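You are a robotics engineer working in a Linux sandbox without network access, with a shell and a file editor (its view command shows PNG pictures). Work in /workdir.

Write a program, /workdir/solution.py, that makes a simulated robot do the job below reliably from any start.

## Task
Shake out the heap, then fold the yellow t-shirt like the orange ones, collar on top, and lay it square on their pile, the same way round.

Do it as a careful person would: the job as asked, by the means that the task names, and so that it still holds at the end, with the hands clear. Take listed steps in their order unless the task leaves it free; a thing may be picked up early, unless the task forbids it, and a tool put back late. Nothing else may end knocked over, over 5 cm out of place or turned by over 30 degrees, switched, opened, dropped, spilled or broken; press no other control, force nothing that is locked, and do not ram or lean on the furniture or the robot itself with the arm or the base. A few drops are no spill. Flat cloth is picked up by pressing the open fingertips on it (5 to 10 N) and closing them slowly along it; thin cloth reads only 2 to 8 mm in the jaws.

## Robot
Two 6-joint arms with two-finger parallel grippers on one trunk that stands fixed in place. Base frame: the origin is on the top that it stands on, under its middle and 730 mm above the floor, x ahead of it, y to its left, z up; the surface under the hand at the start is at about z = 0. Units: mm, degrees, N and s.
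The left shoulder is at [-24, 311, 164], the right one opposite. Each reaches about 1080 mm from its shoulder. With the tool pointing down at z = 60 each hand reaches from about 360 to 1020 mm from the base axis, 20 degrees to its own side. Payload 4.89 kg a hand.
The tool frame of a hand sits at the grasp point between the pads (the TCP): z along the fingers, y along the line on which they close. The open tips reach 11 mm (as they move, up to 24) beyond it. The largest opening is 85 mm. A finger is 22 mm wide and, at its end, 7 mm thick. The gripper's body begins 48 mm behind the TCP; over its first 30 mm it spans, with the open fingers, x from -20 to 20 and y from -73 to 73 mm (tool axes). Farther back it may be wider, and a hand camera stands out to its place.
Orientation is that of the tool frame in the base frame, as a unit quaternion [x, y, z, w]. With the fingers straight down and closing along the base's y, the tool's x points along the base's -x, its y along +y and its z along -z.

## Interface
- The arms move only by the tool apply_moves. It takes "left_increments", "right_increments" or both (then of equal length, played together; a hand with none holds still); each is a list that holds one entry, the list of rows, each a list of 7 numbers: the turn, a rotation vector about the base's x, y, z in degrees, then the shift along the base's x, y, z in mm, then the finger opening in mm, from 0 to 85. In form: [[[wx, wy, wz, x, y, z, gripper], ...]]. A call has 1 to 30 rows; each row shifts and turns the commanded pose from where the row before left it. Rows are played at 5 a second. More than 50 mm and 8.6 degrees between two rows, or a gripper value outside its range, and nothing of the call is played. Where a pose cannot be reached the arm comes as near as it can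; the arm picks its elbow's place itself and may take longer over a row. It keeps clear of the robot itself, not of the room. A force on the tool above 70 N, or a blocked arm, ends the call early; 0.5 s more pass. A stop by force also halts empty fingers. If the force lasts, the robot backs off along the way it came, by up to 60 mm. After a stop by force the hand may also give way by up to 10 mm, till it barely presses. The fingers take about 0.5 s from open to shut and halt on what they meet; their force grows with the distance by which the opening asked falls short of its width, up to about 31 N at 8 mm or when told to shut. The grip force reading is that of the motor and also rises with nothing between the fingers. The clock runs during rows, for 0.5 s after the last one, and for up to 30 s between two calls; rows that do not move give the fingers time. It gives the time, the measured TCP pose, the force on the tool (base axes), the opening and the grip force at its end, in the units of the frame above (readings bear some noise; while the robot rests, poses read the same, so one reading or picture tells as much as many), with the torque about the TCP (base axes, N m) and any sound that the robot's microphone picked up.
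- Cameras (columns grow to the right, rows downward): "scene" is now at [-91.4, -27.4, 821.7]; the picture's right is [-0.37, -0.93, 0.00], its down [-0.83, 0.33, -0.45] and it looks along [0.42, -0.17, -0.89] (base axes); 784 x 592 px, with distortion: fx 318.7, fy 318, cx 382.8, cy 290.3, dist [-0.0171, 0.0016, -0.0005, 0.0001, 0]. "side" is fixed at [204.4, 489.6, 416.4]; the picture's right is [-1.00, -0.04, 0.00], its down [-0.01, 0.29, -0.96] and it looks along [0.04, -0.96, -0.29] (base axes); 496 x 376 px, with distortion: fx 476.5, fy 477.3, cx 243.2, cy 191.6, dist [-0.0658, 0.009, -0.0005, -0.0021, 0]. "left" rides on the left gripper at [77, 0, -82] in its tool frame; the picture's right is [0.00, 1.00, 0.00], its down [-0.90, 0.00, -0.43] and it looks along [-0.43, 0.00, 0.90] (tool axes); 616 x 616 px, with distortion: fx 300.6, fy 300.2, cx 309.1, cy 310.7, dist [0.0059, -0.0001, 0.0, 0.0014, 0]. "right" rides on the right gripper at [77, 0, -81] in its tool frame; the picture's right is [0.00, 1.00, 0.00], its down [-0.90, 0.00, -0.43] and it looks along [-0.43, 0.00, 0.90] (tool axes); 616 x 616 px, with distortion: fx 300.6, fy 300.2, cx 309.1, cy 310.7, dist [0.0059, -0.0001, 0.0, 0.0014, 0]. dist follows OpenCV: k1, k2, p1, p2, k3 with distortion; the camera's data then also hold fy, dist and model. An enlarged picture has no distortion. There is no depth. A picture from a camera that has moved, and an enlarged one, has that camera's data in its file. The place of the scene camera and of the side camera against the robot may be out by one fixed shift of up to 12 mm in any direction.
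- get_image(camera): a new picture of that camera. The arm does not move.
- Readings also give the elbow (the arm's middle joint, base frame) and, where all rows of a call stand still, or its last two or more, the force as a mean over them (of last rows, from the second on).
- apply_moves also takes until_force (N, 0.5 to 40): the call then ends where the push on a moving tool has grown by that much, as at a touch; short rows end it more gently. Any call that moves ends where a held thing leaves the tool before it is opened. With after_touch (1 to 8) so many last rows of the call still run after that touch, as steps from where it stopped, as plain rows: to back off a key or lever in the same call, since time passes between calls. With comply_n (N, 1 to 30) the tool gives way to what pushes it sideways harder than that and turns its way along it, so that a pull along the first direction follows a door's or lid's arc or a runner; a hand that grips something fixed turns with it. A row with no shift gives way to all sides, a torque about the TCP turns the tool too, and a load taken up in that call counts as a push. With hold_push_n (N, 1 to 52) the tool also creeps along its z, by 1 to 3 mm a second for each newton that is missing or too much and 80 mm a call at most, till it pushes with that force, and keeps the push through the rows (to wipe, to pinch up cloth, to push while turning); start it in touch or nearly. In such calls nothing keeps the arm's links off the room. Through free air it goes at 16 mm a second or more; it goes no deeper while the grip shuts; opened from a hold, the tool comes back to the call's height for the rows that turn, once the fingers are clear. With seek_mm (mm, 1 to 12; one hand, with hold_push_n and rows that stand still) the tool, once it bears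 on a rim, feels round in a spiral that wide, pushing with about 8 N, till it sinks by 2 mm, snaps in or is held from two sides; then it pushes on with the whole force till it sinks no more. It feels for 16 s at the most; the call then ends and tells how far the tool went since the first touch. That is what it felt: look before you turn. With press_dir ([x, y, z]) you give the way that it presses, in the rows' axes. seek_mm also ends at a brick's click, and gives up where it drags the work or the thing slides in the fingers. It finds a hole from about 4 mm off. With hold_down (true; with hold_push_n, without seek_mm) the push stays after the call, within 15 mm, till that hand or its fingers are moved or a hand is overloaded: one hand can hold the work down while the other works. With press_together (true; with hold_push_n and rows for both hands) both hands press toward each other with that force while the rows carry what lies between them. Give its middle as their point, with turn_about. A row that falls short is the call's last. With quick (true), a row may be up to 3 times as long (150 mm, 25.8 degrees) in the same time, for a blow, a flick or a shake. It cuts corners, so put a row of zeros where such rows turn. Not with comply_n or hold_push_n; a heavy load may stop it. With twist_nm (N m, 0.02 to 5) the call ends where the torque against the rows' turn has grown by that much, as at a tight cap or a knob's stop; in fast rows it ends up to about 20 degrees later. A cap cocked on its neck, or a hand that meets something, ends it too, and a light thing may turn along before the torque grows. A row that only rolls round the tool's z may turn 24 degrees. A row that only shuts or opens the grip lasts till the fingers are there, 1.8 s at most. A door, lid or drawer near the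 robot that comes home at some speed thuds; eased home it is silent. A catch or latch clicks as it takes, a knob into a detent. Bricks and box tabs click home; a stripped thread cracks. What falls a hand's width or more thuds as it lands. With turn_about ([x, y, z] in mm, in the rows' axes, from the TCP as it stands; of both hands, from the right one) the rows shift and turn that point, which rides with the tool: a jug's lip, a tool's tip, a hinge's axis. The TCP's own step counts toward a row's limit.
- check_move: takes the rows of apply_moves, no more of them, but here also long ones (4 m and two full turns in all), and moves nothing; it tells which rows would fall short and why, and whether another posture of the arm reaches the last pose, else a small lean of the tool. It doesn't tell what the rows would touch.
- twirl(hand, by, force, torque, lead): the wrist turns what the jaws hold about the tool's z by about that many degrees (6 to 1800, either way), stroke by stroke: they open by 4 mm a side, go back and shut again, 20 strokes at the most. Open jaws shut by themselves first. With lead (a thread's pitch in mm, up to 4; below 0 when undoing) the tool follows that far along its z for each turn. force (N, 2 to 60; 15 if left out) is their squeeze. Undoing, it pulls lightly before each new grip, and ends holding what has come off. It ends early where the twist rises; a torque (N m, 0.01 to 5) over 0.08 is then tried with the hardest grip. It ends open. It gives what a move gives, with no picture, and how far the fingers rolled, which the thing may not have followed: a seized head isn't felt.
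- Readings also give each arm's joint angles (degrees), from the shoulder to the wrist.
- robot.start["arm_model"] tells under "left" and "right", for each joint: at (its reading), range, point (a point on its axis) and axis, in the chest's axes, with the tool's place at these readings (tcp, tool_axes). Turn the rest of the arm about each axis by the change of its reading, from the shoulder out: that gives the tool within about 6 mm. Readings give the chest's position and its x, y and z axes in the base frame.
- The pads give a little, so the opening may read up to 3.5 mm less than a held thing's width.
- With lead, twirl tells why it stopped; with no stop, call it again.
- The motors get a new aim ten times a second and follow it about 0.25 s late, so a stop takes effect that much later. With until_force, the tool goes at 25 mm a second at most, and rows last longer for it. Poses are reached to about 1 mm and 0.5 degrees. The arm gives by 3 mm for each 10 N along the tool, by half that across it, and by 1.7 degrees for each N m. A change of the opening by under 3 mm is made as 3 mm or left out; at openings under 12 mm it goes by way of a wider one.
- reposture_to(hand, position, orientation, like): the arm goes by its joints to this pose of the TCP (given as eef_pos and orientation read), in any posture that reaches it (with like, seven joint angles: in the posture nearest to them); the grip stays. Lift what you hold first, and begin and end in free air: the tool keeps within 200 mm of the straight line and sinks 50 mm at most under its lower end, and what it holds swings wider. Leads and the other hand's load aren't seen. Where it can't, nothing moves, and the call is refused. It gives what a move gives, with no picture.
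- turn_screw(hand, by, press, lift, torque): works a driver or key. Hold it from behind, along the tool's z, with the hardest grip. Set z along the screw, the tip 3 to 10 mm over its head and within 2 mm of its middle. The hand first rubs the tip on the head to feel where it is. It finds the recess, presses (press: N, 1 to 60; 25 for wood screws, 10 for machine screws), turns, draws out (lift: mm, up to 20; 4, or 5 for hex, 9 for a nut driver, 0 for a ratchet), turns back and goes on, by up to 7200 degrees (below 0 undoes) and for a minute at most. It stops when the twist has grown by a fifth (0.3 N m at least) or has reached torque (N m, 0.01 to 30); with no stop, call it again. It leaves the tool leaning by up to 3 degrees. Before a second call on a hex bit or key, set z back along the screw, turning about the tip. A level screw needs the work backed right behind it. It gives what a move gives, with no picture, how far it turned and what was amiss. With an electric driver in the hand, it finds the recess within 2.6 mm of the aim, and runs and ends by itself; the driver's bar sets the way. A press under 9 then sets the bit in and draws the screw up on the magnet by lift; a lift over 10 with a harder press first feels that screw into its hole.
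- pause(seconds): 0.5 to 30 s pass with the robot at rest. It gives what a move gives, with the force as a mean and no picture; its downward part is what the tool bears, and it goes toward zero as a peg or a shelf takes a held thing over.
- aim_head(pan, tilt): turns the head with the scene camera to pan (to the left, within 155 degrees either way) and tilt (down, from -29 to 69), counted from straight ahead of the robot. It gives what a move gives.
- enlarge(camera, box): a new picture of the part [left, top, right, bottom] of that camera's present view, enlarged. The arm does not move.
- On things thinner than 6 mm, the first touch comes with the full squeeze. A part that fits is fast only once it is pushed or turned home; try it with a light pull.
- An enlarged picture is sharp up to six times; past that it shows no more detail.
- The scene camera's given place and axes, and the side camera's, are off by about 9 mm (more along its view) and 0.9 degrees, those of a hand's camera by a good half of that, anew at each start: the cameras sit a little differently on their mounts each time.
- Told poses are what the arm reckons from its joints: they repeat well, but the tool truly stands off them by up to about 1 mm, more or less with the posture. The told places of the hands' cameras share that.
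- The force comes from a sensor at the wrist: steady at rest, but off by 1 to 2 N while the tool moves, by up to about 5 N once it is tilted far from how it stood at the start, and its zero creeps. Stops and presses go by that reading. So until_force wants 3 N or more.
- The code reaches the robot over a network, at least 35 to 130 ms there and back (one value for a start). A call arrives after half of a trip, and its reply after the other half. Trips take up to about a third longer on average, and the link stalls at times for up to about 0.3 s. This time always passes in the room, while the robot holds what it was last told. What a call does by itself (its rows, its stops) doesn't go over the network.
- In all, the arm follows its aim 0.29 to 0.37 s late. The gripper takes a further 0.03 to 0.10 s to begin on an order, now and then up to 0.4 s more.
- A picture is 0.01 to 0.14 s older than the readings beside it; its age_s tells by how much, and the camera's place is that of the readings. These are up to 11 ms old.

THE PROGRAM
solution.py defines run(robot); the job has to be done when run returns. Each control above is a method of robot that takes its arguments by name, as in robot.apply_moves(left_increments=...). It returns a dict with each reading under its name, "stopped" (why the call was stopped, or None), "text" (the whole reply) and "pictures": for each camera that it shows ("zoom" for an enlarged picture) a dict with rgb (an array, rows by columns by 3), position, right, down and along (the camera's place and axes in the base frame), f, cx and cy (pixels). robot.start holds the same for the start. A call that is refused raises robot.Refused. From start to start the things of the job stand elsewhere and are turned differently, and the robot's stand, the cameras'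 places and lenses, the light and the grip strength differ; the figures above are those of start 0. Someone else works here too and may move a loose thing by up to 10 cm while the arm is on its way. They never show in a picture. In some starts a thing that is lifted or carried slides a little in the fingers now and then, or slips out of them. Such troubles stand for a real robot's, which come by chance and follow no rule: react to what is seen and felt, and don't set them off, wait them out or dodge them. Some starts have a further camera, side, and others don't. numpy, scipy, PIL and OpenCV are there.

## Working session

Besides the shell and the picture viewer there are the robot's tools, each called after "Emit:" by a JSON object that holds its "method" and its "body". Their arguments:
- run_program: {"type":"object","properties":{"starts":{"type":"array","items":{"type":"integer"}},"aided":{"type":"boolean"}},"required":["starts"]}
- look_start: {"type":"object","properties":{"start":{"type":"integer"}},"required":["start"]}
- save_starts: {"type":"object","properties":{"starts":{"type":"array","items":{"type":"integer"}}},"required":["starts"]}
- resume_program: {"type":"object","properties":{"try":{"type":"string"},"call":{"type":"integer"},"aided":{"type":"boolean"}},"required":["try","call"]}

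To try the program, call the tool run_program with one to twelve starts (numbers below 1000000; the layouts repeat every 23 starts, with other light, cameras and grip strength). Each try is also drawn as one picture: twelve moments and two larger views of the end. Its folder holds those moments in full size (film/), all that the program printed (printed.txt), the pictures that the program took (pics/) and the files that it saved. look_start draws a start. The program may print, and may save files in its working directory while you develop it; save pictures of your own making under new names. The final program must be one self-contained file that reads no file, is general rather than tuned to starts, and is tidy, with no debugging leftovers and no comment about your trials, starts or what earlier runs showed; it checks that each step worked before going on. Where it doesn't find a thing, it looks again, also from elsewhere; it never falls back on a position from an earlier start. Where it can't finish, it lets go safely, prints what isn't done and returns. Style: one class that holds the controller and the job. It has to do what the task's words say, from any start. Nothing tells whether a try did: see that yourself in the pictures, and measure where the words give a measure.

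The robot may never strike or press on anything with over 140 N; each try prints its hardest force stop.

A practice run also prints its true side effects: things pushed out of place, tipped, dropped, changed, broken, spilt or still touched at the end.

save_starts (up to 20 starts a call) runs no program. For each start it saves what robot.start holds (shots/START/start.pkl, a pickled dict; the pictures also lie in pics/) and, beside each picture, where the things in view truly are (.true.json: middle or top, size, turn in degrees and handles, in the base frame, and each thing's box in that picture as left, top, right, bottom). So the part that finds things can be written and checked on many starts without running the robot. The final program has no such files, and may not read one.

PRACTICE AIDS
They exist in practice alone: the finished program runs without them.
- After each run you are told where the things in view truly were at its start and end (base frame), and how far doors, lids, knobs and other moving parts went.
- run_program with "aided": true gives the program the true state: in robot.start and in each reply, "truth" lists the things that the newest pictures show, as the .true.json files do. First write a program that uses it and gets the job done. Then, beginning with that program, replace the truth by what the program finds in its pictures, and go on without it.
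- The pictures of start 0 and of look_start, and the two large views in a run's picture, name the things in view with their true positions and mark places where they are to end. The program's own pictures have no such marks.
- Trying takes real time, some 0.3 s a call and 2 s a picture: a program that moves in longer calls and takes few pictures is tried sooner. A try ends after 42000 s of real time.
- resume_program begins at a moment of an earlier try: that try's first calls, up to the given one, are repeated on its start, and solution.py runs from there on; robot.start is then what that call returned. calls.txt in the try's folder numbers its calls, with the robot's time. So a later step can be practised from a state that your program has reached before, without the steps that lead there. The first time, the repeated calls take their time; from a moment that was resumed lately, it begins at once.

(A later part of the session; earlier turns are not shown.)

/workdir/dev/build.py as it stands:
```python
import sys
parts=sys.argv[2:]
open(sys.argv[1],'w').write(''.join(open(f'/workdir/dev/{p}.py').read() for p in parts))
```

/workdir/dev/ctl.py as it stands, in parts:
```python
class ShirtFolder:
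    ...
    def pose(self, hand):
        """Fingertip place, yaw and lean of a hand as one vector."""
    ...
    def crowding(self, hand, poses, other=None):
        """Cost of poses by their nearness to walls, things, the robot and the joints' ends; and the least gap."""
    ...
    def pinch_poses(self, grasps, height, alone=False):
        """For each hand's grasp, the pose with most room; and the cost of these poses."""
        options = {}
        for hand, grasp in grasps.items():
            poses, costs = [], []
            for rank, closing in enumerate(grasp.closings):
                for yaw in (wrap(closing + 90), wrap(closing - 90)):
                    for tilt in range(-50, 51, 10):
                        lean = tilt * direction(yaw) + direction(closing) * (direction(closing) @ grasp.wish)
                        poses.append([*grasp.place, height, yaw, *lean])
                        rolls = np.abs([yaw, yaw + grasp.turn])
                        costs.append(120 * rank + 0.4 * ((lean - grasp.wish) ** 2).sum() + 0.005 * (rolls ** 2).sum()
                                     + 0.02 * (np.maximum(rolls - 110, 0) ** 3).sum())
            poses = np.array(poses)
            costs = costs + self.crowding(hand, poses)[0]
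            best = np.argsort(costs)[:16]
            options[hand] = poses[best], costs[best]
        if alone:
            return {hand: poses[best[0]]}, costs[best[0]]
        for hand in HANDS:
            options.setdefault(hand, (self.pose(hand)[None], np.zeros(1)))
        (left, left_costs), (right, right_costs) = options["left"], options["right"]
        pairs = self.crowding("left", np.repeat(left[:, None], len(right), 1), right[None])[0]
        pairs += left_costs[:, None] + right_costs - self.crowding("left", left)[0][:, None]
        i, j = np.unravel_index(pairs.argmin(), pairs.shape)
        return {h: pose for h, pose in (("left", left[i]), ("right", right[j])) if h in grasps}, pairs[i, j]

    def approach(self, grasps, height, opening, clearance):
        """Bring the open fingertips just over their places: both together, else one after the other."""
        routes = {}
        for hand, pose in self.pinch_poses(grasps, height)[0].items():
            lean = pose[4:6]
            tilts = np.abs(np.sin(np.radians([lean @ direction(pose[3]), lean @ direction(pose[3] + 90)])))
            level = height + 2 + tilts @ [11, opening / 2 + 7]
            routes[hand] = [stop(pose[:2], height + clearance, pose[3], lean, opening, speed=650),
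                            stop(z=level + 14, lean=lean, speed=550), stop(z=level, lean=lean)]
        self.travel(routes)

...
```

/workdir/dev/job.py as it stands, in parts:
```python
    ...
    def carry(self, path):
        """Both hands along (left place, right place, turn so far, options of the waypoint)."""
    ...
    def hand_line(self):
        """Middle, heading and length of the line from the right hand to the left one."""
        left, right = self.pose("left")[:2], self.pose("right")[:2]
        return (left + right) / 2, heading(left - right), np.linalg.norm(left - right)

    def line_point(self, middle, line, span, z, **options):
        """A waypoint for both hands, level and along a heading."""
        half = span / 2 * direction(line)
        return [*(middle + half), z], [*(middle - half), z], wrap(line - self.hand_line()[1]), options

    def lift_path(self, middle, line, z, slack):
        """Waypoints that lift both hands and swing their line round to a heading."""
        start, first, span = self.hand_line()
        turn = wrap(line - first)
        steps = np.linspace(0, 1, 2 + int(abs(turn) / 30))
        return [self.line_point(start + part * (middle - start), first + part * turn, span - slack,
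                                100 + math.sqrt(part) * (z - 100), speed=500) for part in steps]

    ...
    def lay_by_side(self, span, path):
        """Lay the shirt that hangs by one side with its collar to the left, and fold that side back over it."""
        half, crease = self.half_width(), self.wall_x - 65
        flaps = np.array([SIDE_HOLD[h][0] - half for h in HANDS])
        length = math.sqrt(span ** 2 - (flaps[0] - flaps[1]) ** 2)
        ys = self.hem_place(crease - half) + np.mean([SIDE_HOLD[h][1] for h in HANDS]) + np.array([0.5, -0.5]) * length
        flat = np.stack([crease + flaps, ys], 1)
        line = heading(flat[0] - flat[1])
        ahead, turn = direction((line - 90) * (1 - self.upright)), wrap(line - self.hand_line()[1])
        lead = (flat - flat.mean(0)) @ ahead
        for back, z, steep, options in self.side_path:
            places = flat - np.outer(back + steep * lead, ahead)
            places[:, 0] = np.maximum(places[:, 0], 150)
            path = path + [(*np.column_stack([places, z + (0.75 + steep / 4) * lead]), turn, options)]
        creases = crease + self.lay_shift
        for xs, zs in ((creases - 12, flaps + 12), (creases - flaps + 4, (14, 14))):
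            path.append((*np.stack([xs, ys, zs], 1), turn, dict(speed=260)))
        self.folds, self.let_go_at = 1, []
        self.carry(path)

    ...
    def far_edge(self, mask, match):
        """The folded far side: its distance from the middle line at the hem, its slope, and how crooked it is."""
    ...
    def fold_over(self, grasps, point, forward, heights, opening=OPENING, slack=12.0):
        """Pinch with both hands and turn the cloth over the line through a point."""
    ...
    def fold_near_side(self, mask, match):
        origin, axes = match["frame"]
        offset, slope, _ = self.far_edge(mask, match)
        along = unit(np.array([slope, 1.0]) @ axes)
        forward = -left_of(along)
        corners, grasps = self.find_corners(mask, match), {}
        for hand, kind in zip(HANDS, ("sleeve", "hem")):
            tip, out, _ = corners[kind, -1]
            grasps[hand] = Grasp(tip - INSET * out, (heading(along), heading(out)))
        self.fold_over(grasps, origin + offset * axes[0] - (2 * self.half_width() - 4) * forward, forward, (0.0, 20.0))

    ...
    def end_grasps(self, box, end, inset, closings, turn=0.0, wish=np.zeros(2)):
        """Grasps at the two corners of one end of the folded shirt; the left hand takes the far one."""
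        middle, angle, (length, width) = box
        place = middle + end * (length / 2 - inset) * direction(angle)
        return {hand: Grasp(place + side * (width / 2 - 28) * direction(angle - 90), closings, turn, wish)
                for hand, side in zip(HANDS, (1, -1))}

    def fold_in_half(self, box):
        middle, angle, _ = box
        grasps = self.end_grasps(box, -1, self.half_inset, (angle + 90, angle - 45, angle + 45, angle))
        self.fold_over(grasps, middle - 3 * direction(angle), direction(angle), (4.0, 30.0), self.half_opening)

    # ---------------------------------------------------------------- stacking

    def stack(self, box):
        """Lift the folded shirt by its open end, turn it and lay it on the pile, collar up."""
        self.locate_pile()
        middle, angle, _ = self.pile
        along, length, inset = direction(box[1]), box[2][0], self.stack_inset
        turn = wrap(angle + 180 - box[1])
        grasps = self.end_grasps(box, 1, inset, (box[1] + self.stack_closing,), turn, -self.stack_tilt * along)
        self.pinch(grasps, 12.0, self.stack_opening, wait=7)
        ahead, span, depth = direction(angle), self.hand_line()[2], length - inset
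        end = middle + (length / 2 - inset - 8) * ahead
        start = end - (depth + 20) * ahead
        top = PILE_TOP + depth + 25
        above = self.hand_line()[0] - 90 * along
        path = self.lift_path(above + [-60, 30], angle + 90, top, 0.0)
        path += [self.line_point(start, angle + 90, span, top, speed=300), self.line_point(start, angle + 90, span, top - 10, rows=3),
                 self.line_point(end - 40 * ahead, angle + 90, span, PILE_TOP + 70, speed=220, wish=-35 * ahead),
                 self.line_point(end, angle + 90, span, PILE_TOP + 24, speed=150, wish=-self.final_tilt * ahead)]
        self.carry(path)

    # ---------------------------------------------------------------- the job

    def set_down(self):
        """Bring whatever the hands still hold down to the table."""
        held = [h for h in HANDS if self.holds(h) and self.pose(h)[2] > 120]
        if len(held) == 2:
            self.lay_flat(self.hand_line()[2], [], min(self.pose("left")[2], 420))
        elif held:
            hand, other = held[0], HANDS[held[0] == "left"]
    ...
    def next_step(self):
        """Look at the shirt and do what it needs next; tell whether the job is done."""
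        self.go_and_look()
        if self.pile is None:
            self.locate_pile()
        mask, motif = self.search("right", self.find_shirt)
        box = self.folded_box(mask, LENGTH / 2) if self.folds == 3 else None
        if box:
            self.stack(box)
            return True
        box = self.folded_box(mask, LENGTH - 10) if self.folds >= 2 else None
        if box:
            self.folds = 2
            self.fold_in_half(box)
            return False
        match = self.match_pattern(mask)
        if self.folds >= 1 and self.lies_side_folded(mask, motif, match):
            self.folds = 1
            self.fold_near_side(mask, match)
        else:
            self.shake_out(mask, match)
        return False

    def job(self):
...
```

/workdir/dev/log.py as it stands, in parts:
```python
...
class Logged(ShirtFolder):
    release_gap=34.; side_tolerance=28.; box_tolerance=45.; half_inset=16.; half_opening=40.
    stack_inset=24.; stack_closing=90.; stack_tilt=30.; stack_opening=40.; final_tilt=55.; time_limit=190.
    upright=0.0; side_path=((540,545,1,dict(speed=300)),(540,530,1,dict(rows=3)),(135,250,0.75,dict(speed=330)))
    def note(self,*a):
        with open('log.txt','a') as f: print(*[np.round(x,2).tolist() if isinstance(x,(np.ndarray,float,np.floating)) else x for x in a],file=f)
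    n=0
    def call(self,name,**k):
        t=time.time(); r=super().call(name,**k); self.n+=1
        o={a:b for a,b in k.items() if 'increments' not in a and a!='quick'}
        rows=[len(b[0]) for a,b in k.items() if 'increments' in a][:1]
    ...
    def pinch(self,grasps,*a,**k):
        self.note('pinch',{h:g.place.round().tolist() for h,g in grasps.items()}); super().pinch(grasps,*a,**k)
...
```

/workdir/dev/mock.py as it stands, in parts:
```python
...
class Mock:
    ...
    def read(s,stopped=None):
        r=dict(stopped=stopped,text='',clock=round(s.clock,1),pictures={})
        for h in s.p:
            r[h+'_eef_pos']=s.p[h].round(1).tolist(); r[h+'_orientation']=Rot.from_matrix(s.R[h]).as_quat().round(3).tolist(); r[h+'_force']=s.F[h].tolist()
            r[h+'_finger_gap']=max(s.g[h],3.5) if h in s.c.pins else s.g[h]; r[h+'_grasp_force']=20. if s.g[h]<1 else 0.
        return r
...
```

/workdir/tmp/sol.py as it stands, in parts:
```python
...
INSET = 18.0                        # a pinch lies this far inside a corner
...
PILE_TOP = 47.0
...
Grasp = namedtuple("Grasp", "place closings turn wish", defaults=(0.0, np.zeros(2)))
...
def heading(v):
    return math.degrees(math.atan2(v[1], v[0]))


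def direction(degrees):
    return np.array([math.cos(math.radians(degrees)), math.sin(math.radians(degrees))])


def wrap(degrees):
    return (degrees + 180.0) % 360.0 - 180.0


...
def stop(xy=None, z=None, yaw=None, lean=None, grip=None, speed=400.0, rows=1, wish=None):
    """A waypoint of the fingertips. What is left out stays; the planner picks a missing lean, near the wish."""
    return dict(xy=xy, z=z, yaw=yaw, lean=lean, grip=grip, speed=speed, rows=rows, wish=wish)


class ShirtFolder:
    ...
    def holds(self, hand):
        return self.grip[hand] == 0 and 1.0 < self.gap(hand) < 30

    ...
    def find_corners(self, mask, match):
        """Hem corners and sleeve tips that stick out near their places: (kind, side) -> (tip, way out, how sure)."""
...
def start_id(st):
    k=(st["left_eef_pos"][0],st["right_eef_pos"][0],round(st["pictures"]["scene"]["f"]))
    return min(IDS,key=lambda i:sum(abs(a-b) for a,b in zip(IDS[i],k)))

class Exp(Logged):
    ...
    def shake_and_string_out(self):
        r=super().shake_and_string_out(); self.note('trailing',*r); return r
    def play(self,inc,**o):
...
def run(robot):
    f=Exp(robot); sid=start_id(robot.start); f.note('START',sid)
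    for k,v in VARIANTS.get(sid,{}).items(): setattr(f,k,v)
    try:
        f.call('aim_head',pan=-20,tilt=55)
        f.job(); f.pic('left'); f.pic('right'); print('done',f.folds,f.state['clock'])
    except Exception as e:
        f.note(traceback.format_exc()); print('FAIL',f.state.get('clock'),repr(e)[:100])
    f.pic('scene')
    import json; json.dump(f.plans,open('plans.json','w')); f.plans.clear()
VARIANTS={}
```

View /workdir/runs/007_start0/film.png

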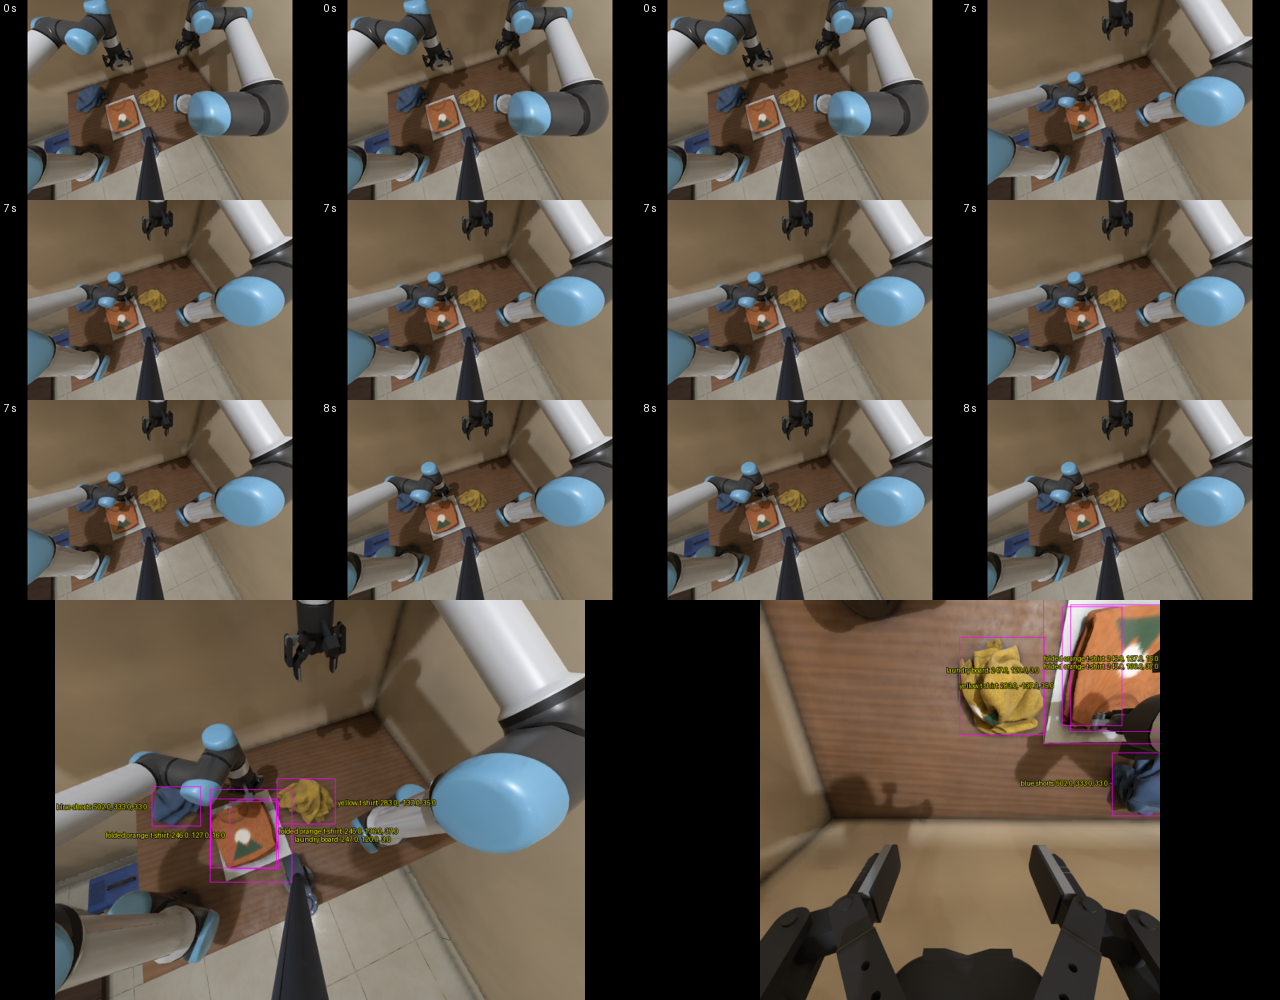

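```bash
cd /workdir
python3 -c "
import json
L=json.load(open('dev/layouts.json'))
for k,v in (L.items() if isinstance(L,dict) else enumerate(L)): print(k,v)"; cat tmp/late.py; cat dev/mock.py | head -170
```

```text
0 {'wall': [650.0, -660.0], 'heap': [283.0, -137.0], 'type': 'A', 'pile': [248.0, 127.0, 2.0]}
1 {'wall': [500.0, -710.0], 'heap': [113.0, -169.0], 'type': 'B', 'pile': [65, 215, -2]}
2 {'wall': [650.0, -660.0], 'heap': [263.0, -119.0], 'type': 'B', 'pile': [274.0, 109.0, 2.0]}
3 {'wall': [650.0, -660.0], 'heap': [263.0, -119.0], 'type': 'B', 'pile': [232.0, 190.0, 0.0]}
4 {'wall': [500.0, -710.0], 'heap': [113.0, -169.0], 'type': 'B', 'pile': [60, 200, 0]}
5 {'wall': [650.0, -660.0], 'heap': [283.0, -137.0], 'type': 'A', 'pile': [241.0, 142.0, 8.0]}
6 {'wall': [650.0, -660.0], 'heap': [283.0, -137.0], 'type': 'A', 'pile': [193, 220, 0]}
7 {'wall': [650.0, -660.0], 'heap': [263.0, -119.0], 'type': 'B', 'pile': [207, 169, 3]}
8 {'wall': [650.0, -660.0], 'heap': [263.0, -119.0], 'type': 'B', 'pile': [230.0, 216.0, -4.0]}
9 {'wall': [650.0, -660.0], 'heap': [283.0, -137.0], 'type': 'A', 'pile': [226, 205, 15]}
10 {'wall': [650.0, -660.0], 'heap': [283.0, -137.0], 'type': 'A', 'pile': [244.0, 128.0, 0.0]}
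11 {'wall': [600.0, -710.0], 'heap': [233.0, -187.0], 'type': 'A', 'pile': [135, 210, 3]}
12 {'wall': [650.0, -660.0], 'heap': [283.0, -137.0], 'type': 'A', 'pile': [237, 152, 2]}
13 {'wall': [600.0, -610.0], 'heap': [233.0, -87.0], 'type': 'A', 'pile': [160, 215, 3]}
14 {'wall': [650.0, -660.0], 'heap': [283.0, -137.0], 'type': 'A', 'pile': [267.0, 136.0, -1.0]}
15 {'wall': [650.0, -660.0], 'heap': [283.0, -137.0], 'type': 'A', 'pile': [217, 193, 3]}
16 {'wall': [650.0, -660.0], 'heap': [283.0, -137.0], 'type': 'A', 'pile': [225.0, 174.0, 1.0]}
17 {'wall': [650.0, -660.0], 'heap': [263.0, -119.0], 'type': 'B', 'pile': [236.0, 183.0, -6.0]}
18 {'wall': [600.0, -710.0], 'heap': [213.0, -169.0], 'type': 'B', 'pile': [140, 210, 0]}
19 {'wall': [600.0, -710.0], 'heap': [233.0, -187.0], 'type': 'A', 'pile': [140, 210, 0]}
20 {'wall': [650.0, -660.0], 'heap': [263.0, -119.0], 'type': 'B', 'pile': [218.0, 207.0, 4.0]}
21 {'wall': [600.0, -610.0], 'heap': [213.0, -69.0], 'type': 'B', 'pile': [160, 215, 0]}
22 {'wall': [650.0, -610.0], 'heap': [283.0, -87.0], 'type': 'A', 'pile': [219.0, 180.0, 9.0]}
from side import *
import json
def late(start,kb=.05,mu=.7,damp=.965,**var):
    r=Mock(start); f=m.Exp(r); f.wall_x,f.wall_y=r.wx,r.wy; notes=[]
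    f.note=lambda *a: notes.append(' '.join(str(np.round(x,1).tolist() if isinstance(x,(np.ndarray,float,np.floating)) else x) for x in a))
    for k,v in var.items(): setattr(f,k,v)
    f.go_and_look(); f.locate_pile(); x0=r.wx-65-f.half_width(); flat(r,x0,f.hem_place(x0),kb,mu,damp,fold=f.half_width()); r.c.uv[:,0]*=1; f.folds=1
    f.find_shirt=lambda p,g=f.find_shirt:(g(p)[0],np.zeros(1))
    ims=[]
    for k in range(3):
        try: f.next_step()
        except m.Trouble as e: notes.append('TROUBLE '+str(e)); break
        f.go_and_look(); ims.append(draw(r,450 if k==2 else 150))
    while len(ims)<3: ims.append(np.zeros((330,400,3),np.uint8))
    print(start,round(r.clock),*[n[:130] for n in notes if n.startswith(('TROU','      tight','box','side fold'))],sep='\n   ')
    return ims,f
if __name__=='__main__':
    ims=[];lab=[]
    for s in sys.argv[2:]:
        for var in eval(sys.argv[1]):
            i,f=late(int(s),**var); ims+=i; lab+=[s]*3
    json.dump(f.plans,open('/workdir/tmp/plans_late.json','w'))
    mont(ims,'/workdir/tmp/m1.png',6,310,lab)
"""Rough local stand-in for the robot: PBD single-sheet cloth, flat-shaded pictures. Only for catching bugs."""
import numpy as np, cv2, pickle, json, time, os, math
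from scipy.spatial.transform import Rotation as Rot
import sys; sys.path.insert(0,'/workdir/tmp')
from geo import project, ray
HALF=[(0,0),(168,0),(175,286),(216,266),(279,352),(220,400),(156,436),(74,468),(60,481),(0,471)]
POLY=np.array(HALF+[(-a,b) for a,b in HALF[::-1][1:-1]],np.float32)
class Refused(Exception): pass
class Cloth:
    def __init__(s,h=22.):
        from scipy.spatial import Delaunay
        pts=[]
        for a,b in zip(POLY,np.roll(POLY,-1,0)):
            n=max(1,round(np.linalg.norm(b-a)/h)); pts+=[a+(b-a)*i/n for i in range(n)]
        for j,v in enumerate(np.arange(0,500,h*.866)):
            for u in np.arange(-300,300,h)+h/2*(j%2):
                if cv2.pointPolygonTest(POLY,(float(u),float(v)),True)>h*.55: pts.append((u,v))
        s.uv=np.array(pts,float); T=Delaunay(s.uv).simplices
        ar=lambda t:(s.uv[t[1]]-s.uv[t[0]])[0]*(s.uv[t[2]]-s.uv[t[0]])[1]-(s.uv[t[1]]-s.uv[t[0]])[1]*(s.uv[t[2]]-s.uv[t[0]])[0]
        s.T=np.array([t if ar(t)>0 else t[::-1] for t in T if cv2.pointPolygonTest(POLY,tuple(map(float,s.uv[t].mean(0))),True)>1])
        E={}
        for t in s.T:
            for i in range(3): E.setdefault(tuple(sorted((t[i],t[(i+1)%3]))),[]).append(t[(i+2)%3])
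        s.E=np.array(list(E)); s.L=np.linalg.norm(s.uv[s.E[:,0]]-s.uv[s.E[:,1]],axis=1)
        import scipy.sparse as sp
        n=len(s.uv); m=len(s.E)
        s.D=sp.csr_matrix((np.r_[np.ones(m),-np.ones(m)],(np.r_[np.arange(m),np.arange(m)],np.r_[s.E[:,0],s.E[:,1]])),shape=(m,n))
        r=[];c=[];v=[];k=0
        for e,o in E.items():
            if len(o)==2:
                ids=[*e,*o]; w=np.linalg.svd(np.vstack([s.uv[ids].T-s.uv[ids].mean(0)[:,None],np.ones(4)]))[2][-1]
                r+=[k]*4;c+=ids;v+=list(w);k+=1
        B=sp.csr_matrix((v,(r,c)),shape=(k,n)); s.K=(B.T@B).tocsr()
        s.mu=0.7; s.damp=0.975; s.dt=1/100; s.ks=60.; s.kb=0.25; s.pins={}; s.fac={}
        s.key=[int(np.argmin(np.linalg.norm(s.uv-p,axis=1))) for p in [(-168,0),(168,0),(-279,352),(279,352),(0,471)]]
        s.layer=np.zeros(n); s.t=0
    def solver(s,ids):
        import scipy.sparse as sp, scipy.sparse.linalg as sl
        k=tuple(ids)
        if k not in s.fac:
            d=np.ones(len(s.uv)); d[list(ids)]+=300
            s.fac={k:sl.splu((sp.diags(d)+s.ks*s.D.T@s.D+s.kb*s.K).tocsc())}
        return s.fac[k]
    def step(s,targets,floor,wx,wy):
        s.t+=s.dt; x0=s.x; s.v*=s.damp; s.v[:,2]-=9810*s.dt
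        y=x0+s.v*s.dt; ids=[i for h in s.pins for i in s.pins[h][0]]; S=s.solver(ids); x=y.copy(); f=floor(x0)+2
        ext=np.zeros_like(x) if not hasattr(s,'ext') else s.ext
        for it in range(6):
            d=s.D@x; d*=(s.L/np.maximum(np.linalg.norm(d,axis=1),1e-6))[:,None]
            rhs=y+s.ks*(s.D.T@d)+ext
            for h,(I,off) in s.pins.items(): rhs[I]+=300*(targets[h]+off)
            x=S.solve(rhs)
            ext[:,2]=np.maximum(ext[:,2]+(f-x[:,2]),0)
            t=ext[:,:2]-(x-x0)[:,:2]; n=np.linalg.norm(t,axis=1); ext[:,:2]=t*np.minimum(1,s.mu*ext[:,2]/np.maximum(n,1e-9))[:,None]
        s.ext=ext; x[:,0]=np.minimum(x[:,0],wx-2); x[:,1]=np.maximum(x[:,1],wy+2); x[:,2]=np.maximum(x[:,2],f-3)
        s.v=(x-x0)/s.dt; s.x=x; up=x[:,2]>f+12; s.layer[up]=s.t
class Mock:
    Refused=Refused
    def __init__(s,start,out=None,aided=True,seed=0,slips=()):
        s.out=out; s.aided=aided; s.n=0; s.rng=np.random.default_rng(seed+start); s.slips=list(slips)
        if out: os.makedirs(out,exist_ok=True); os.system(f'rm -f {out}/*.png')
        s.start=pickle.load(open(f'/workdir/shots/{start}/start.pkl','rb')); st=s.start
        s.L=json.load(open('/workdir/dev/layouts.json'))[str(start%23)]
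        s.wx,s.wy=s.L['wall']; s.p={};s.R={};s.g={};s.mount={}; s.clock=0.
        for h in('left','right'):
            s.p[h]=np.array(st[h+'_eef_pos']); s.R[h]=Rot.from_quat(st[h+'_orientation']).as_matrix(); s.g[h]=85.
            c=st['pictures'][h]; s.mount[h]={k:s.R[h].T@(c[k]-(s.p[h] if k=='position' else 0)) for k in('position','right','down','along')}
        c=s.c=Cloth(); hc=np.array(s.L['heap']); a=s.rng.uniform(0,6.28)
        q=(c.uv-[0,235])@np.array([[np.cos(a),np.sin(a)],[-np.sin(a),np.cos(a)]])
        c.x=np.c_[q*0.38+hc,45+40*np.sin(q[:,0]/22)*np.cos(q[:,1]/25)]; c.v=np.zeros_like(c.x); s.asleep=True; s.rest=0
        s.F={h:np.zeros(3) for h in s.p}
        if aided: s.start['truth']=s.truth()
    def floor(s,x):
        px,py,a=s.L['pile']; a=np.radians(a); d=x[:,:2]-[px,py]; u=d@[np.cos(a),np.sin(a)]; v=d@[-np.sin(a),np.cos(a)]
        return 47*np.clip(np.minimum(135-abs(u),120-abs(v))/14,0,1)
    def truth(s):
        c=s.c; k=c.x[c.key].round().tolist(); px,py,a=s.L['pile']
        return [dict(name='yellow t-shirt',centre=c.x.mean(0).round().tolist(),own_corners=k[:4],neck=k[4],lies_open=0.5),dict(name='folded orange t-shirt',centre=[px,py,37],yaw=a-90,size=[215,244,21])]
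    def tip(s,h): return s.p[h]+24*s.R[h][:,2]
    def read(s,stopped=None):
        r=dict(stopped=stopped,text='',clock=round(s.clock,1),pictures={})
        for h in s.p:
            r[h+'_eef_pos']=s.p[h].round(1).tolist(); r[h+'_orientation']=Rot.from_matrix(s.R[h]).as_quat().round(3).tolist(); r[h+'_force']=s.F[h].tolist()
            r[h+'_finger_gap']=max(s.g[h],3.5) if h in s.c.pins else s.g[h]; r[h+'_grasp_force']=20. if s.g[h]<1 else 0.
        return r
    def sim(s,T,a=None):
        c=s.c; b={h:s.tip(h) for h in s.p}; a=a or b; n=round(T/c.dt); s.clock+=T
        if c.pins: s.asleep=False; s.rest=0
        if s.asleep: return
        for i in range(n): c.step({h:a[h]+(b[h]-a[h])*(i+1)/n for h in b},s.floor,s.wx,s.wy)
        s.rest+=T
        if s.rest>1.2: s.asleep=True; c.v*=0
    def apply_moves(s,left_increments=None,right_increments=None,quick=False,until_force=None,hold_push_n=None,press_dir=None,**kw):
        rows={h:np.array(r[0],float) for h,r in(('left',left_increments),('right',right_increments)) if r is not None}
        n={len(r) for r in rows.values()}; k=3 if quick else 1
        assert len(n)==1 and 1<=max(n)<=30 and not(quick and hold_push_n)
        for r in rows.values():
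            assert np.isfinite(r).all()
            if np.linalg.norm(r[:,:3],axis=1).max()>8.6*k or np.linalg.norm(r[:,3:6],axis=1).max()>50*k or r[:,6].min()<0 or r[:,6].max()>85: raise Refused('row too long')
        stopped=None; c=s.c
        for i in range(max(n)):
            a={h:s.tip(h) for h in s.p}; T=0.2
            for h,r in rows.items():
                s.p[h]=s.p[h]+r[i,3:6]; R=Rot.from_rotvec(r[i,:3],degrees=True).as_matrix(); s.R[h]=R@s.R[h]
                if h in c.pins: c.pins[h]=(c.pins[h][0],c.pins[h][1]@R.T)
                if hold_push_n: s.p[h][2]-=np.clip(s.tip(h)[2]-s.floor(s.tip(h)[None])[0]-2,0,4)
                if until_force: T=max(T,np.linalg.norm(r[i,3:6])/25)
                if r[i,6]<1 and s.g[h]>=1:
                    t=s.tip(h); d=c.x-t; I=np.where((np.hypot(d[:,0],d[:,1])<21)&(d[:,2]>-(25 if t[2]<100 else 10))&(d[:,2]<60))[0]
                    if len(I): c.pins[h]=(I,d[I]*[1,1,0])
                if r[i,6]>8: c.pins.pop(h,None)
                if not r[i,:6].any() and r[i,6]!=s.g[h]: T=0.5
                s.g[h]=r[i,6]
            s.sim(T,a)
            if s.slips and s.clock>s.slips[0] and c.pins and c.x[:,2].max()>150:
                s.slips.pop(0); c.pins.pop(list(c.pins)[0]); stopped='the held thing left the tool'; break
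            if until_force and len(c.pins)==2:
                (I,o),(J,p)=c.pins['left'],c.pins['right']
                if (np.linalg.norm(c.x[I][:,None]-c.x[J],axis=-1)-np.linalg.norm(c.uv[I][:,None]-c.uv[J],axis=-1)).max()>4: stopped='touch'; break
        s.sim(0.5); s.n+=1
        return s.read(stopped)
    def pause(s,seconds): s.sim(seconds); s.n+=1; return s.read()
    def aim_head(s,pan,tilt): s.sim(1.); s.n+=1; return s.read()
    def check_move(s,**k): return s.read()
    def render(s,cam):
        p=dict(s.start['pictures'][cam])
        if cam in s.p:
            for k,v in s.mount[cam].items(): p[k]=s.R[cam]@v+(s.p[cam] if k=='position' else 0)
        H,W=p['rgb'].shape[:2]; im=np.zeros((H,W,3),np.uint8); im[:]=(150,130,100)
        def poly(P,col,sub=1):
            P=np.array(P,float)
            if sub>1: P=np.vstack([a+(b-a)*np.arange(sub)[:,None]/sub for a,b in zip(P,np.roll(P,-1,0))])
            q=P-p['position']; z=q@p['along']; P=P[z>0.35*np.linalg.norm(q,axis=1)]
            if len(P)>2: cv2.fillPoly(im,[(project(p,P)*8).astype(np.int32)],col,shift=3)
        for i in range(8):
            for j in range(12):
                x0,y0=s.wx-93.75*i,s.wy+100*j; poly([(x0,y0,0),(x0-94,y0,0),(x0-94,y0+100,0),(x0,y0+100,0)],(125,92,72))
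        px,py,a=s.L['pile']; a=np.radians(a); M=np.array([[np.cos(a),np.sin(a)],[-np.sin(a),np.cos(a)]])
        def pp(P,z,col): poly(np.c_[np.array(P)@M+[px,py],np.full(len(P),z)],col,6)
        box=lambda a,b:[(a,b),(a,-b),(-a,-b),(-a,b)]; circ=lambda x,y,r:[(x+r*np.cos(t),y+r*np.sin(t)) for t in np.arange(0,6.28,.4)]
        pp(box(150,125),6,(215,215,215))
        for z in(10,20,30,40): pp(box(115,103),z,(205,125,78))
        pp(circ(-10,0,30),45,(240,238,235)); pp([(-20,0),(-90,55),(-90,-55)],45,(85,112,90))
        for z,r in((0,125),(60,90),(110,40)): poly([(*q,z) for q in circ(s.wx-148,s.wy+993,r)],(70,90,130))
        c=s.c; X=c.x[c.T]; nrm=np.cross(X[:,1]-X[:,0],X[:,2]-X[:,0]); front=((p['position']-X[:,0])*nrm).sum(1)>0
        fl=s.floor(c.x); order=np.argsort(np.maximum((c.x[:,2]-fl)[c.T].mean(1),12)*1e3+c.layer[c.T].mean(1))
        U=(project(p,c.x)*8).astype(np.int32); ok=((c.x-p['position'])@p['along']>30)[c.T].all(1); m=c.uv[c.T].mean(1)
        for t in order:
            if not ok[t]: continue
            col=(190,160,72)
            if front[t]:
                if np.hypot(m[t,0],m[t,1]-338)<30: col=(240,238,235)
                elif 267<m[t,1]<335-abs(m[t,0])*1.15: col=(85,112,90)
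            cv2.fillConvexPoly(im,U[c.T[t]],col,shift=3)
        for h in s.p:
            for k in np.arange(8,260,14):
                for side in(-1,1):
                    q=s.tip(h)-s.R[h][:,2]*(k+(10 if s.g[h]>70 else 0))+s.R[h][:,1]*side*((s.g[h]/2+5) if k<90 else 15); z=(q-p['position'])@p['along']
                    if z>45: cv2.circle(im,tuple(project(p,q).astype(int).tolist()),int(p['f']*(9 if k<100 else 30)/z),(35,34,33),-1)
        p['rgb']=np.clip(im+s.rng.normal(0,2,im.shape),0,255).astype(np.uint8); return p
    def get_image(s,camera):
        p=s.render(camera); s.n+=1; s.clock+=0.1; r=s.read(); r['pictures']={camera:p}
        if s.aided: r['truth']=s.truth()
        if s.out: cv2.imwrite(f'{s.out}/{s.n:03d}_{camera}.png',p['rgb'][:,:,::-1])
        return r
    def enlarge(s,camera,box):
        r=s.get_image(camera); r['pictures']={'zoom':r['pictures'][camera]}; return r
```

```bash
cd /workdir && python3 - <<'EOF'
import re
s=open('dev/job.py').read()
a=s.index('    def fold_in_half(self, box):'); b=s.index('    # ---------------------------------------------------------------- the job')
new='''    def fold_in_half(self, box):
        middle, angle, _ = box
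        forward = -self.half_end * direction(angle)
        grasps = self.end_grasps(box, self.half_end, self.half_inset, (angle + 90, angle - 45, angle + 45, angle), 0.0, 35 * forward)
        self.fold_over(grasps, middle - 3 * direction(angle), forward, (4.0, 30.0), self.half_opening)

    # ---------------------------------------------------------------- stacking

    def stack(self, box):
        """Lift the folded shirt by one end, turn it and lay it on the pile, collar up."""
        self.locate_pile()
        middle, angle, _ = self.pile
        out, length, inset = self.stack_end * direction(box[1]), box[2][0], self.stack_inset
        turn = wrap(angle + 180 - box[1])
        closings = tuple(box[1] + c for c in self.stack_closing)
        grasps = self.end_grasps(box, self.stack_end, inset, closings, turn, -self.stack_tilt * out)
        self.pinch(grasps, 12.0, self.stack_opening, wait=7)
        ahead, span, depth = self.stack_finish * direction(angle), self.hand_line()[2], length - inset
        end = middle + (min(length, 244) / 2 - inset - 8) * ahead
        start = end - (min(depth, 220) + 20) * ahead
        top = PILE_TOP + depth + 25
        above = self.hand_line()[0] - 0.4 * depth * out
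        path = self.lift_path(above + [-60, 30], angle + 90, top, 0.0)
        if length > 350:
            path += [self.line_point(end + 35 * ahead, angle + 90, span, top, speed=300),
                     self.line_point(end + 35 * ahead, angle + 90, span, top - 10, rows=3),
                     self.line_point(start + 15 * ahead, angle + 90, span, top - 270, speed=250)]
        else:
            path += [self.line_point(start, angle + 90, span, top, speed=300), self.line_point(start, angle + 90, span, top - 10, rows=3)]
        path += [self.line_point(end - 40 * ahead, angle + 90, span, PILE_TOP + 70, speed=220, wish=-0.6 * self.final_tilt * ahead),
                 self.line_point(end, angle + 90, span, PILE_TOP + 24, speed=150, wish=-self.final_tilt * ahead)]
        self.carry(path)

'''
s=s[:a]+new+s[b:]
s=s.replace('''        if box:
            self.folds = 2
            self.fold_in_half(box)''','''        if box and self.half_end == 0:
            self.folds = 3
            self.stack(box)
            return True
        if box:
            self.folds = 2
            self.fold_in_half(box)''')
s=s.replace("grasps[hand] = Grasp(tip - INSET * out, (heading(along), heading(out)))","grasps[hand] = Grasp(tip - INSET * out, (heading(along), heading(out)), 0.0, self.near_tilt * forward)")
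s=s.replace("""        for xs, zs in ((creases - 12, flaps + 12), (creases - flaps + 4, (14, 14))):
            path.append((*np.stack([xs, ys, zs], 1), turn, dict(speed=260)))""","""        for xs, zs, tilt in ((creases - 12, flaps + 12, 20), (creases - flaps + 4, (14, 14), self.side_tilt)):
            path.append((*np.stack([xs, ys, zs], 1), turn, dict(speed=260, wish=(tilt, 0))))""")
open('dev/job.py','w').write(s)
s=open('dev/log.py').read()
s=s.replace("stack_closing=90.;","stack_closing=(90,45,-45,0); half_end=-1; stack_end=1; stack_finish=1; near_tilt=35.; side_tilt=50.;")
open('dev/log.py','w').write(s)
EOF
cat > dev/e4.py <<'EOF'

class Exp(Logged):
    lays=0
    def pic(self,c): return self.call('get_image',camera=c)['pictures'][c]
    def views(self):
        self.pic('scene')
        if 'side' in self.robot.start['pictures']: self.pic('side')
    def locate_pile(self):
        super().locate_pile(); self.note('pile',*self.pile)
    def shake_and_string_out(self):
        r=super().shake_and_string_out(); self.note('trailing',*r); return r
    def play(self,inc,**o):
        r=super().play(inc,**o)
        if 'until_force' in o: self.views()
        if 'hold_push_n' in o and self.folds>=1:
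            for h in inc: self.pic(h)
        return r
    def lay_by_side(self,*a):
        self.lays+=1; super().lay_by_side(*a)
    def lies_side_folded(self,mask,motif,match):
        if super().lies_side_folded(mask,motif,match): return True
        if (self.lays>=2 or self.state['clock']>95) and match and match['frame'][1][1,1]>0.9 and motif.sum()<100:
            c=self.find_corners(mask,match)
            return ('hem',-1) in c and ('sleeve',-1) in c and self.far_edge(mask,match)[2]<45
        return False
    def go_and_look(self):
        if self.folds>=1 and self.holds('left') and self.holds('right'):
            for c in ('left','right'): self.pic(c)
            self.views()
        super().go_and_look()

def run(robot):
    f=Exp(robot); sid=start_id(robot.start); f.note('START',sid)
    for k,v in VARIANTS.get(sid,{}).items(): setattr(f,k,v)
    try:
        f.call('aim_head',pan=-20,tilt=55)
        f.job(); f.pic('left'); f.pic('right'); print('done',f.folds,f.state['clock'])
    except Exception as e:
        f.note(traceback.format_exc()); print('FAIL',f.state.get('clock'),repr(e)[:100])
    f.views()
    import json; json.dump(f.plans,open('plans.json','w')); f.plans.clear()
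MA=dict(half_end=-1,stack_end=1,stack_finish=1)
MB=dict(half_end=1,stack_end=1,stack_finish=-1,stack_tilt=0.,final_tilt=0.,stack_inset=18.)
MC=dict(half_end=-1,stack_end=-1,stack_finish=-1,stack_inset=16.,stack_tilt=35.)
MD=dict(half_end=0,stack_end=1,stack_finish=1,stack_inset=30.,stack_tilt=35.)
VARIANTS={}
EOF
python3 dev/build.py tmp/sol.py head ctl survey match job log ids e4 && cd tmp && time python3 late.py "[m.MA,m.MB,m.MC,m.MD]" 0 13 2>&1 | cut -c1-150
```

```text
/workdir/dev/mock.py:147: RuntimeWarning: invalid value encountered in cast
  U=(project(p,c.x)*8).astype(np.int32); ok=((c.x-p['position'])@p['along']>30)[c.T].all(1); m=c.uv[c.T].mean(1)
0
   14
   side fold 103.2 -0.1 2.5 [-0.7, -0.3] 1.0 1.0 0
   box [492.8, -249.6] 91.5 [463.0, 224.7] [7.1, 12.5]
         tight left -17 wallx 9 row 6 of 9 [583, -463, 114, 92, 1, -40, 40]
         tight left -17 wallx 9 row 6 of 9 [583, -463, 114, 92, 1, -40, 40]
         tight left -17 wallx 9 row 6 of 9 [583, -463, 114, 92, 1, -40, 40]
   TROUBLE no free way for the left arm
0
   49
   side fold 103.2 -0.1 2.5 [-0.7, -0.3] 1.0 1.0 0
   box [492.8, -249.6] 91.5 [463.0, 224.7] [7.1, 12.5]
   box [521.7, -417.5] 92.5 [236.9, 259.4] [15.4, 12.4]
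   box [521.7, -417.5] 92.5 [236.9, 259.4] [15.4, 12.4]
0
   14
   side fold 103.2 -0.1 2.5 [-0.7, -0.3] 1.0 1.0 0
   box [492.8, -249.6] 91.5 [463.0, 224.7] [7.1, 12.5]
         tight left -17 wallx 9 row 6 of 9 [583, -463, 114, 92, 1, -40, 40]
         tight left -17 wallx 9 row 6 of 9 [583, -463, 114, 92, 1, -40, 40]
         tight left -17 wallx 9 row 6 of 9 [583, -463, 114, 92, 1, -40, 40]
   TROUBLE no free way for the left arm
0
   71
   side fold 103.2 -0.1 2.5 [-0.7, -0.3] 1.0 1.0 0
   box [492.8, -249.6] 91.5 [463.0, 224.7] [7.1, 12.5]
   box [319.4, 138.4] 101.5 [203.1, 156.7] [47.5, 29.7]
   box [319.4, 138.4] 101.5 [203.1, 156.7] [47.5, 29.7]
13
   70
   side fold 104.6 -0.1 2.7 [0.7, 1.1] 0.9 1.0 0
   box [446.9, -136.4] 92.5 [463.0, 233.5] [9.1, 14.6]
         tight left -6 joint 0 row 6 of 9 [545, -348, 114, -42, 24, 11, 40]
   box [427.3, 21.9] 97.0 [252.8, 257.0] [16.0, 16.2]
   box [427.3, 21.9] 97.0 [252.8, 257.0] [16.0, 16.2]
   TROUBLE the shirt stays tangled
13
   64
   side fold 104.6 -0.1 2.7 [0.7, 1.1] 0.9 1.0 0
   box [446.9, -136.4] 92.5 [463.0, 233.5] [9.1, 14.6]
   box [446.1, -302.7] 86.5 [240.8, 291.0] [5.0, 10.6]
   box [446.1, -302.7] 86.5 [240.8, 291.0] [5.0, 10.6]
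13
   70
   side fold 104.6 -0.1 2.7 [0.7, 1.1] 0.9 1.0 0
   box [446.9, -136.4] 92.5 [463.0, 233.5] [9.1, 14.6]
         tight left -6 joint 0 row 6 of 9 [545, -348, 114, -42, 24, 11, 40]
   box [427.3, 21.9] 97.0 [252.8, 257.0] [16.0, 16.2]
   box [427.3, 21.9] 97.0 [252.8, 257.0] [16.0, 16.2]
   TROUBLE the shirt stays tangled
13
   76
   side fold 104.6 -0.1 2.7 [0.7, 1.1] 0.9 1.0 0
   box [446.9, -136.4] 92.5 [463.0, 233.5] [9.1, 14.6]
   box [219.3, 221.1] 104.5 [257.2, 211.4] [38.4, 54.5]
   box [219.3, 221.1] 104.5 [257.2, 211.4] [38.4, 54.5]
   TROUBLE the shirt stays tangled
real	0m46.563s
user	0m45.383s
sys	0m1.142s
```

```bash
cd /workdir && python3 - <<'EOF'
s=open('dev/ctl.py').read()
s=s.replace("""            routes[hand] = [stop(pose[:2], height + clearance, pose[3], lean, opening, speed=650),""","""            routes[hand] = [stop(pose[:2], height + clearance, pose[3], grip=opening, speed=650, wish=lean),""")
s=s.replace("""            costs = costs + self.crowding(hand, poses)[0]
""","""            costs = costs + self.crowding(hand, poses)[0] + 0.5 * self.crowding(hand, poses + [0, 0, 60, 0, 0, 0])[0]
""")
open('dev/ctl.py','w').write(s)
EOF
python3 dev/build.py tmp/sol.py head ctl survey match job log ids e4 && cd tmp && time python3 late.py "[dict(box_tolerance=90,**v) for v in (m.MA,m.MB,m.MC,m.MD)]" 0 13 2>&1 | cut -c1-150 | grep -v "side fold"
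```

```text
/workdir/dev/mock.py:147: RuntimeWarning: invalid value encountered in cast
  U=(project(p,c.x)*8).astype(np.int32); ok=((c.x-p['position'])@p['along']>30)[c.T].all(1); m=c.uv[c.T].mean(1)
0
   14
   box [492.7, -249.6] 91.5 [462.8, 224.6] [8.9, 12.5]
         tight left -17 wallx 9 row 7 of 9 [583, -463, 27, 92, 1, -40, 40]
         tight left -17 wallx 9 row 7 of 9 [583, -463, 27, 92, 1, -40, 40]
         tight left -17 wallx 9 row 7 of 9 [583, -463, 27, 92, 1, -40, 40]
   TROUBLE no free way for the left arm
0
   38
   box [492.7, -249.6] 91.5 [462.8, 224.6] [8.9, 12.5]
   box [500.1, -413.8] 86.5 [210.1, 282.4] [15.4, 10.7]
0
   14
   box [492.7, -249.6] 91.5 [462.8, 224.6] [8.9, 12.5]
         tight left -17 wallx 9 row 7 of 9 [583, -463, 27, 92, 1, -40, 40]
         tight left -17 wallx 9 row 7 of 9 [583, -463, 27, 92, 1, -40, 40]
         tight left -17 wallx 9 row 7 of 9 [583, -463, 27, 92, 1, -40, 40]
   TROUBLE no free way for the left arm
0
   33
   box [492.7, -249.6] 91.5 [462.8, 224.6] [8.9, 12.5]
   box [284.8, 137.0] 75.5 [229.3, 201.2] [36.6, 44.7]
   TROUBLE the pile is not in full view
13
   37
   box [447.2, -136.3] 91.5 [456.9, 234.2] [12.8, 17.0]
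   box [439.4, 28.8] 85.0 [266.4, 243.9] [14.6, 19.6]
13
   37
   box [447.2, -136.3] 91.5 [456.9, 234.2] [12.8, 17.0]
   box [436.0, -279.5] 93.5 [222.1, 293.3] [6.9, 22.5]
13
   37
   box [447.2, -136.3] 91.5 [456.9, 234.2] [12.8, 17.0]
   box [439.4, 28.8] 85.0 [266.4, 243.9] [14.6, 19.6]
13
   33
   box [447.2, -136.3] 91.5 [456.9, 234.2] [12.8, 17.0]
   box [243.0, 235.9] 105.0 [159.5, 146.7] [55.0, 39.0]
   TROUBLE the pile is not in full view
real	0m25.129s
user	0m24.914s
sys	0m0.570s
```

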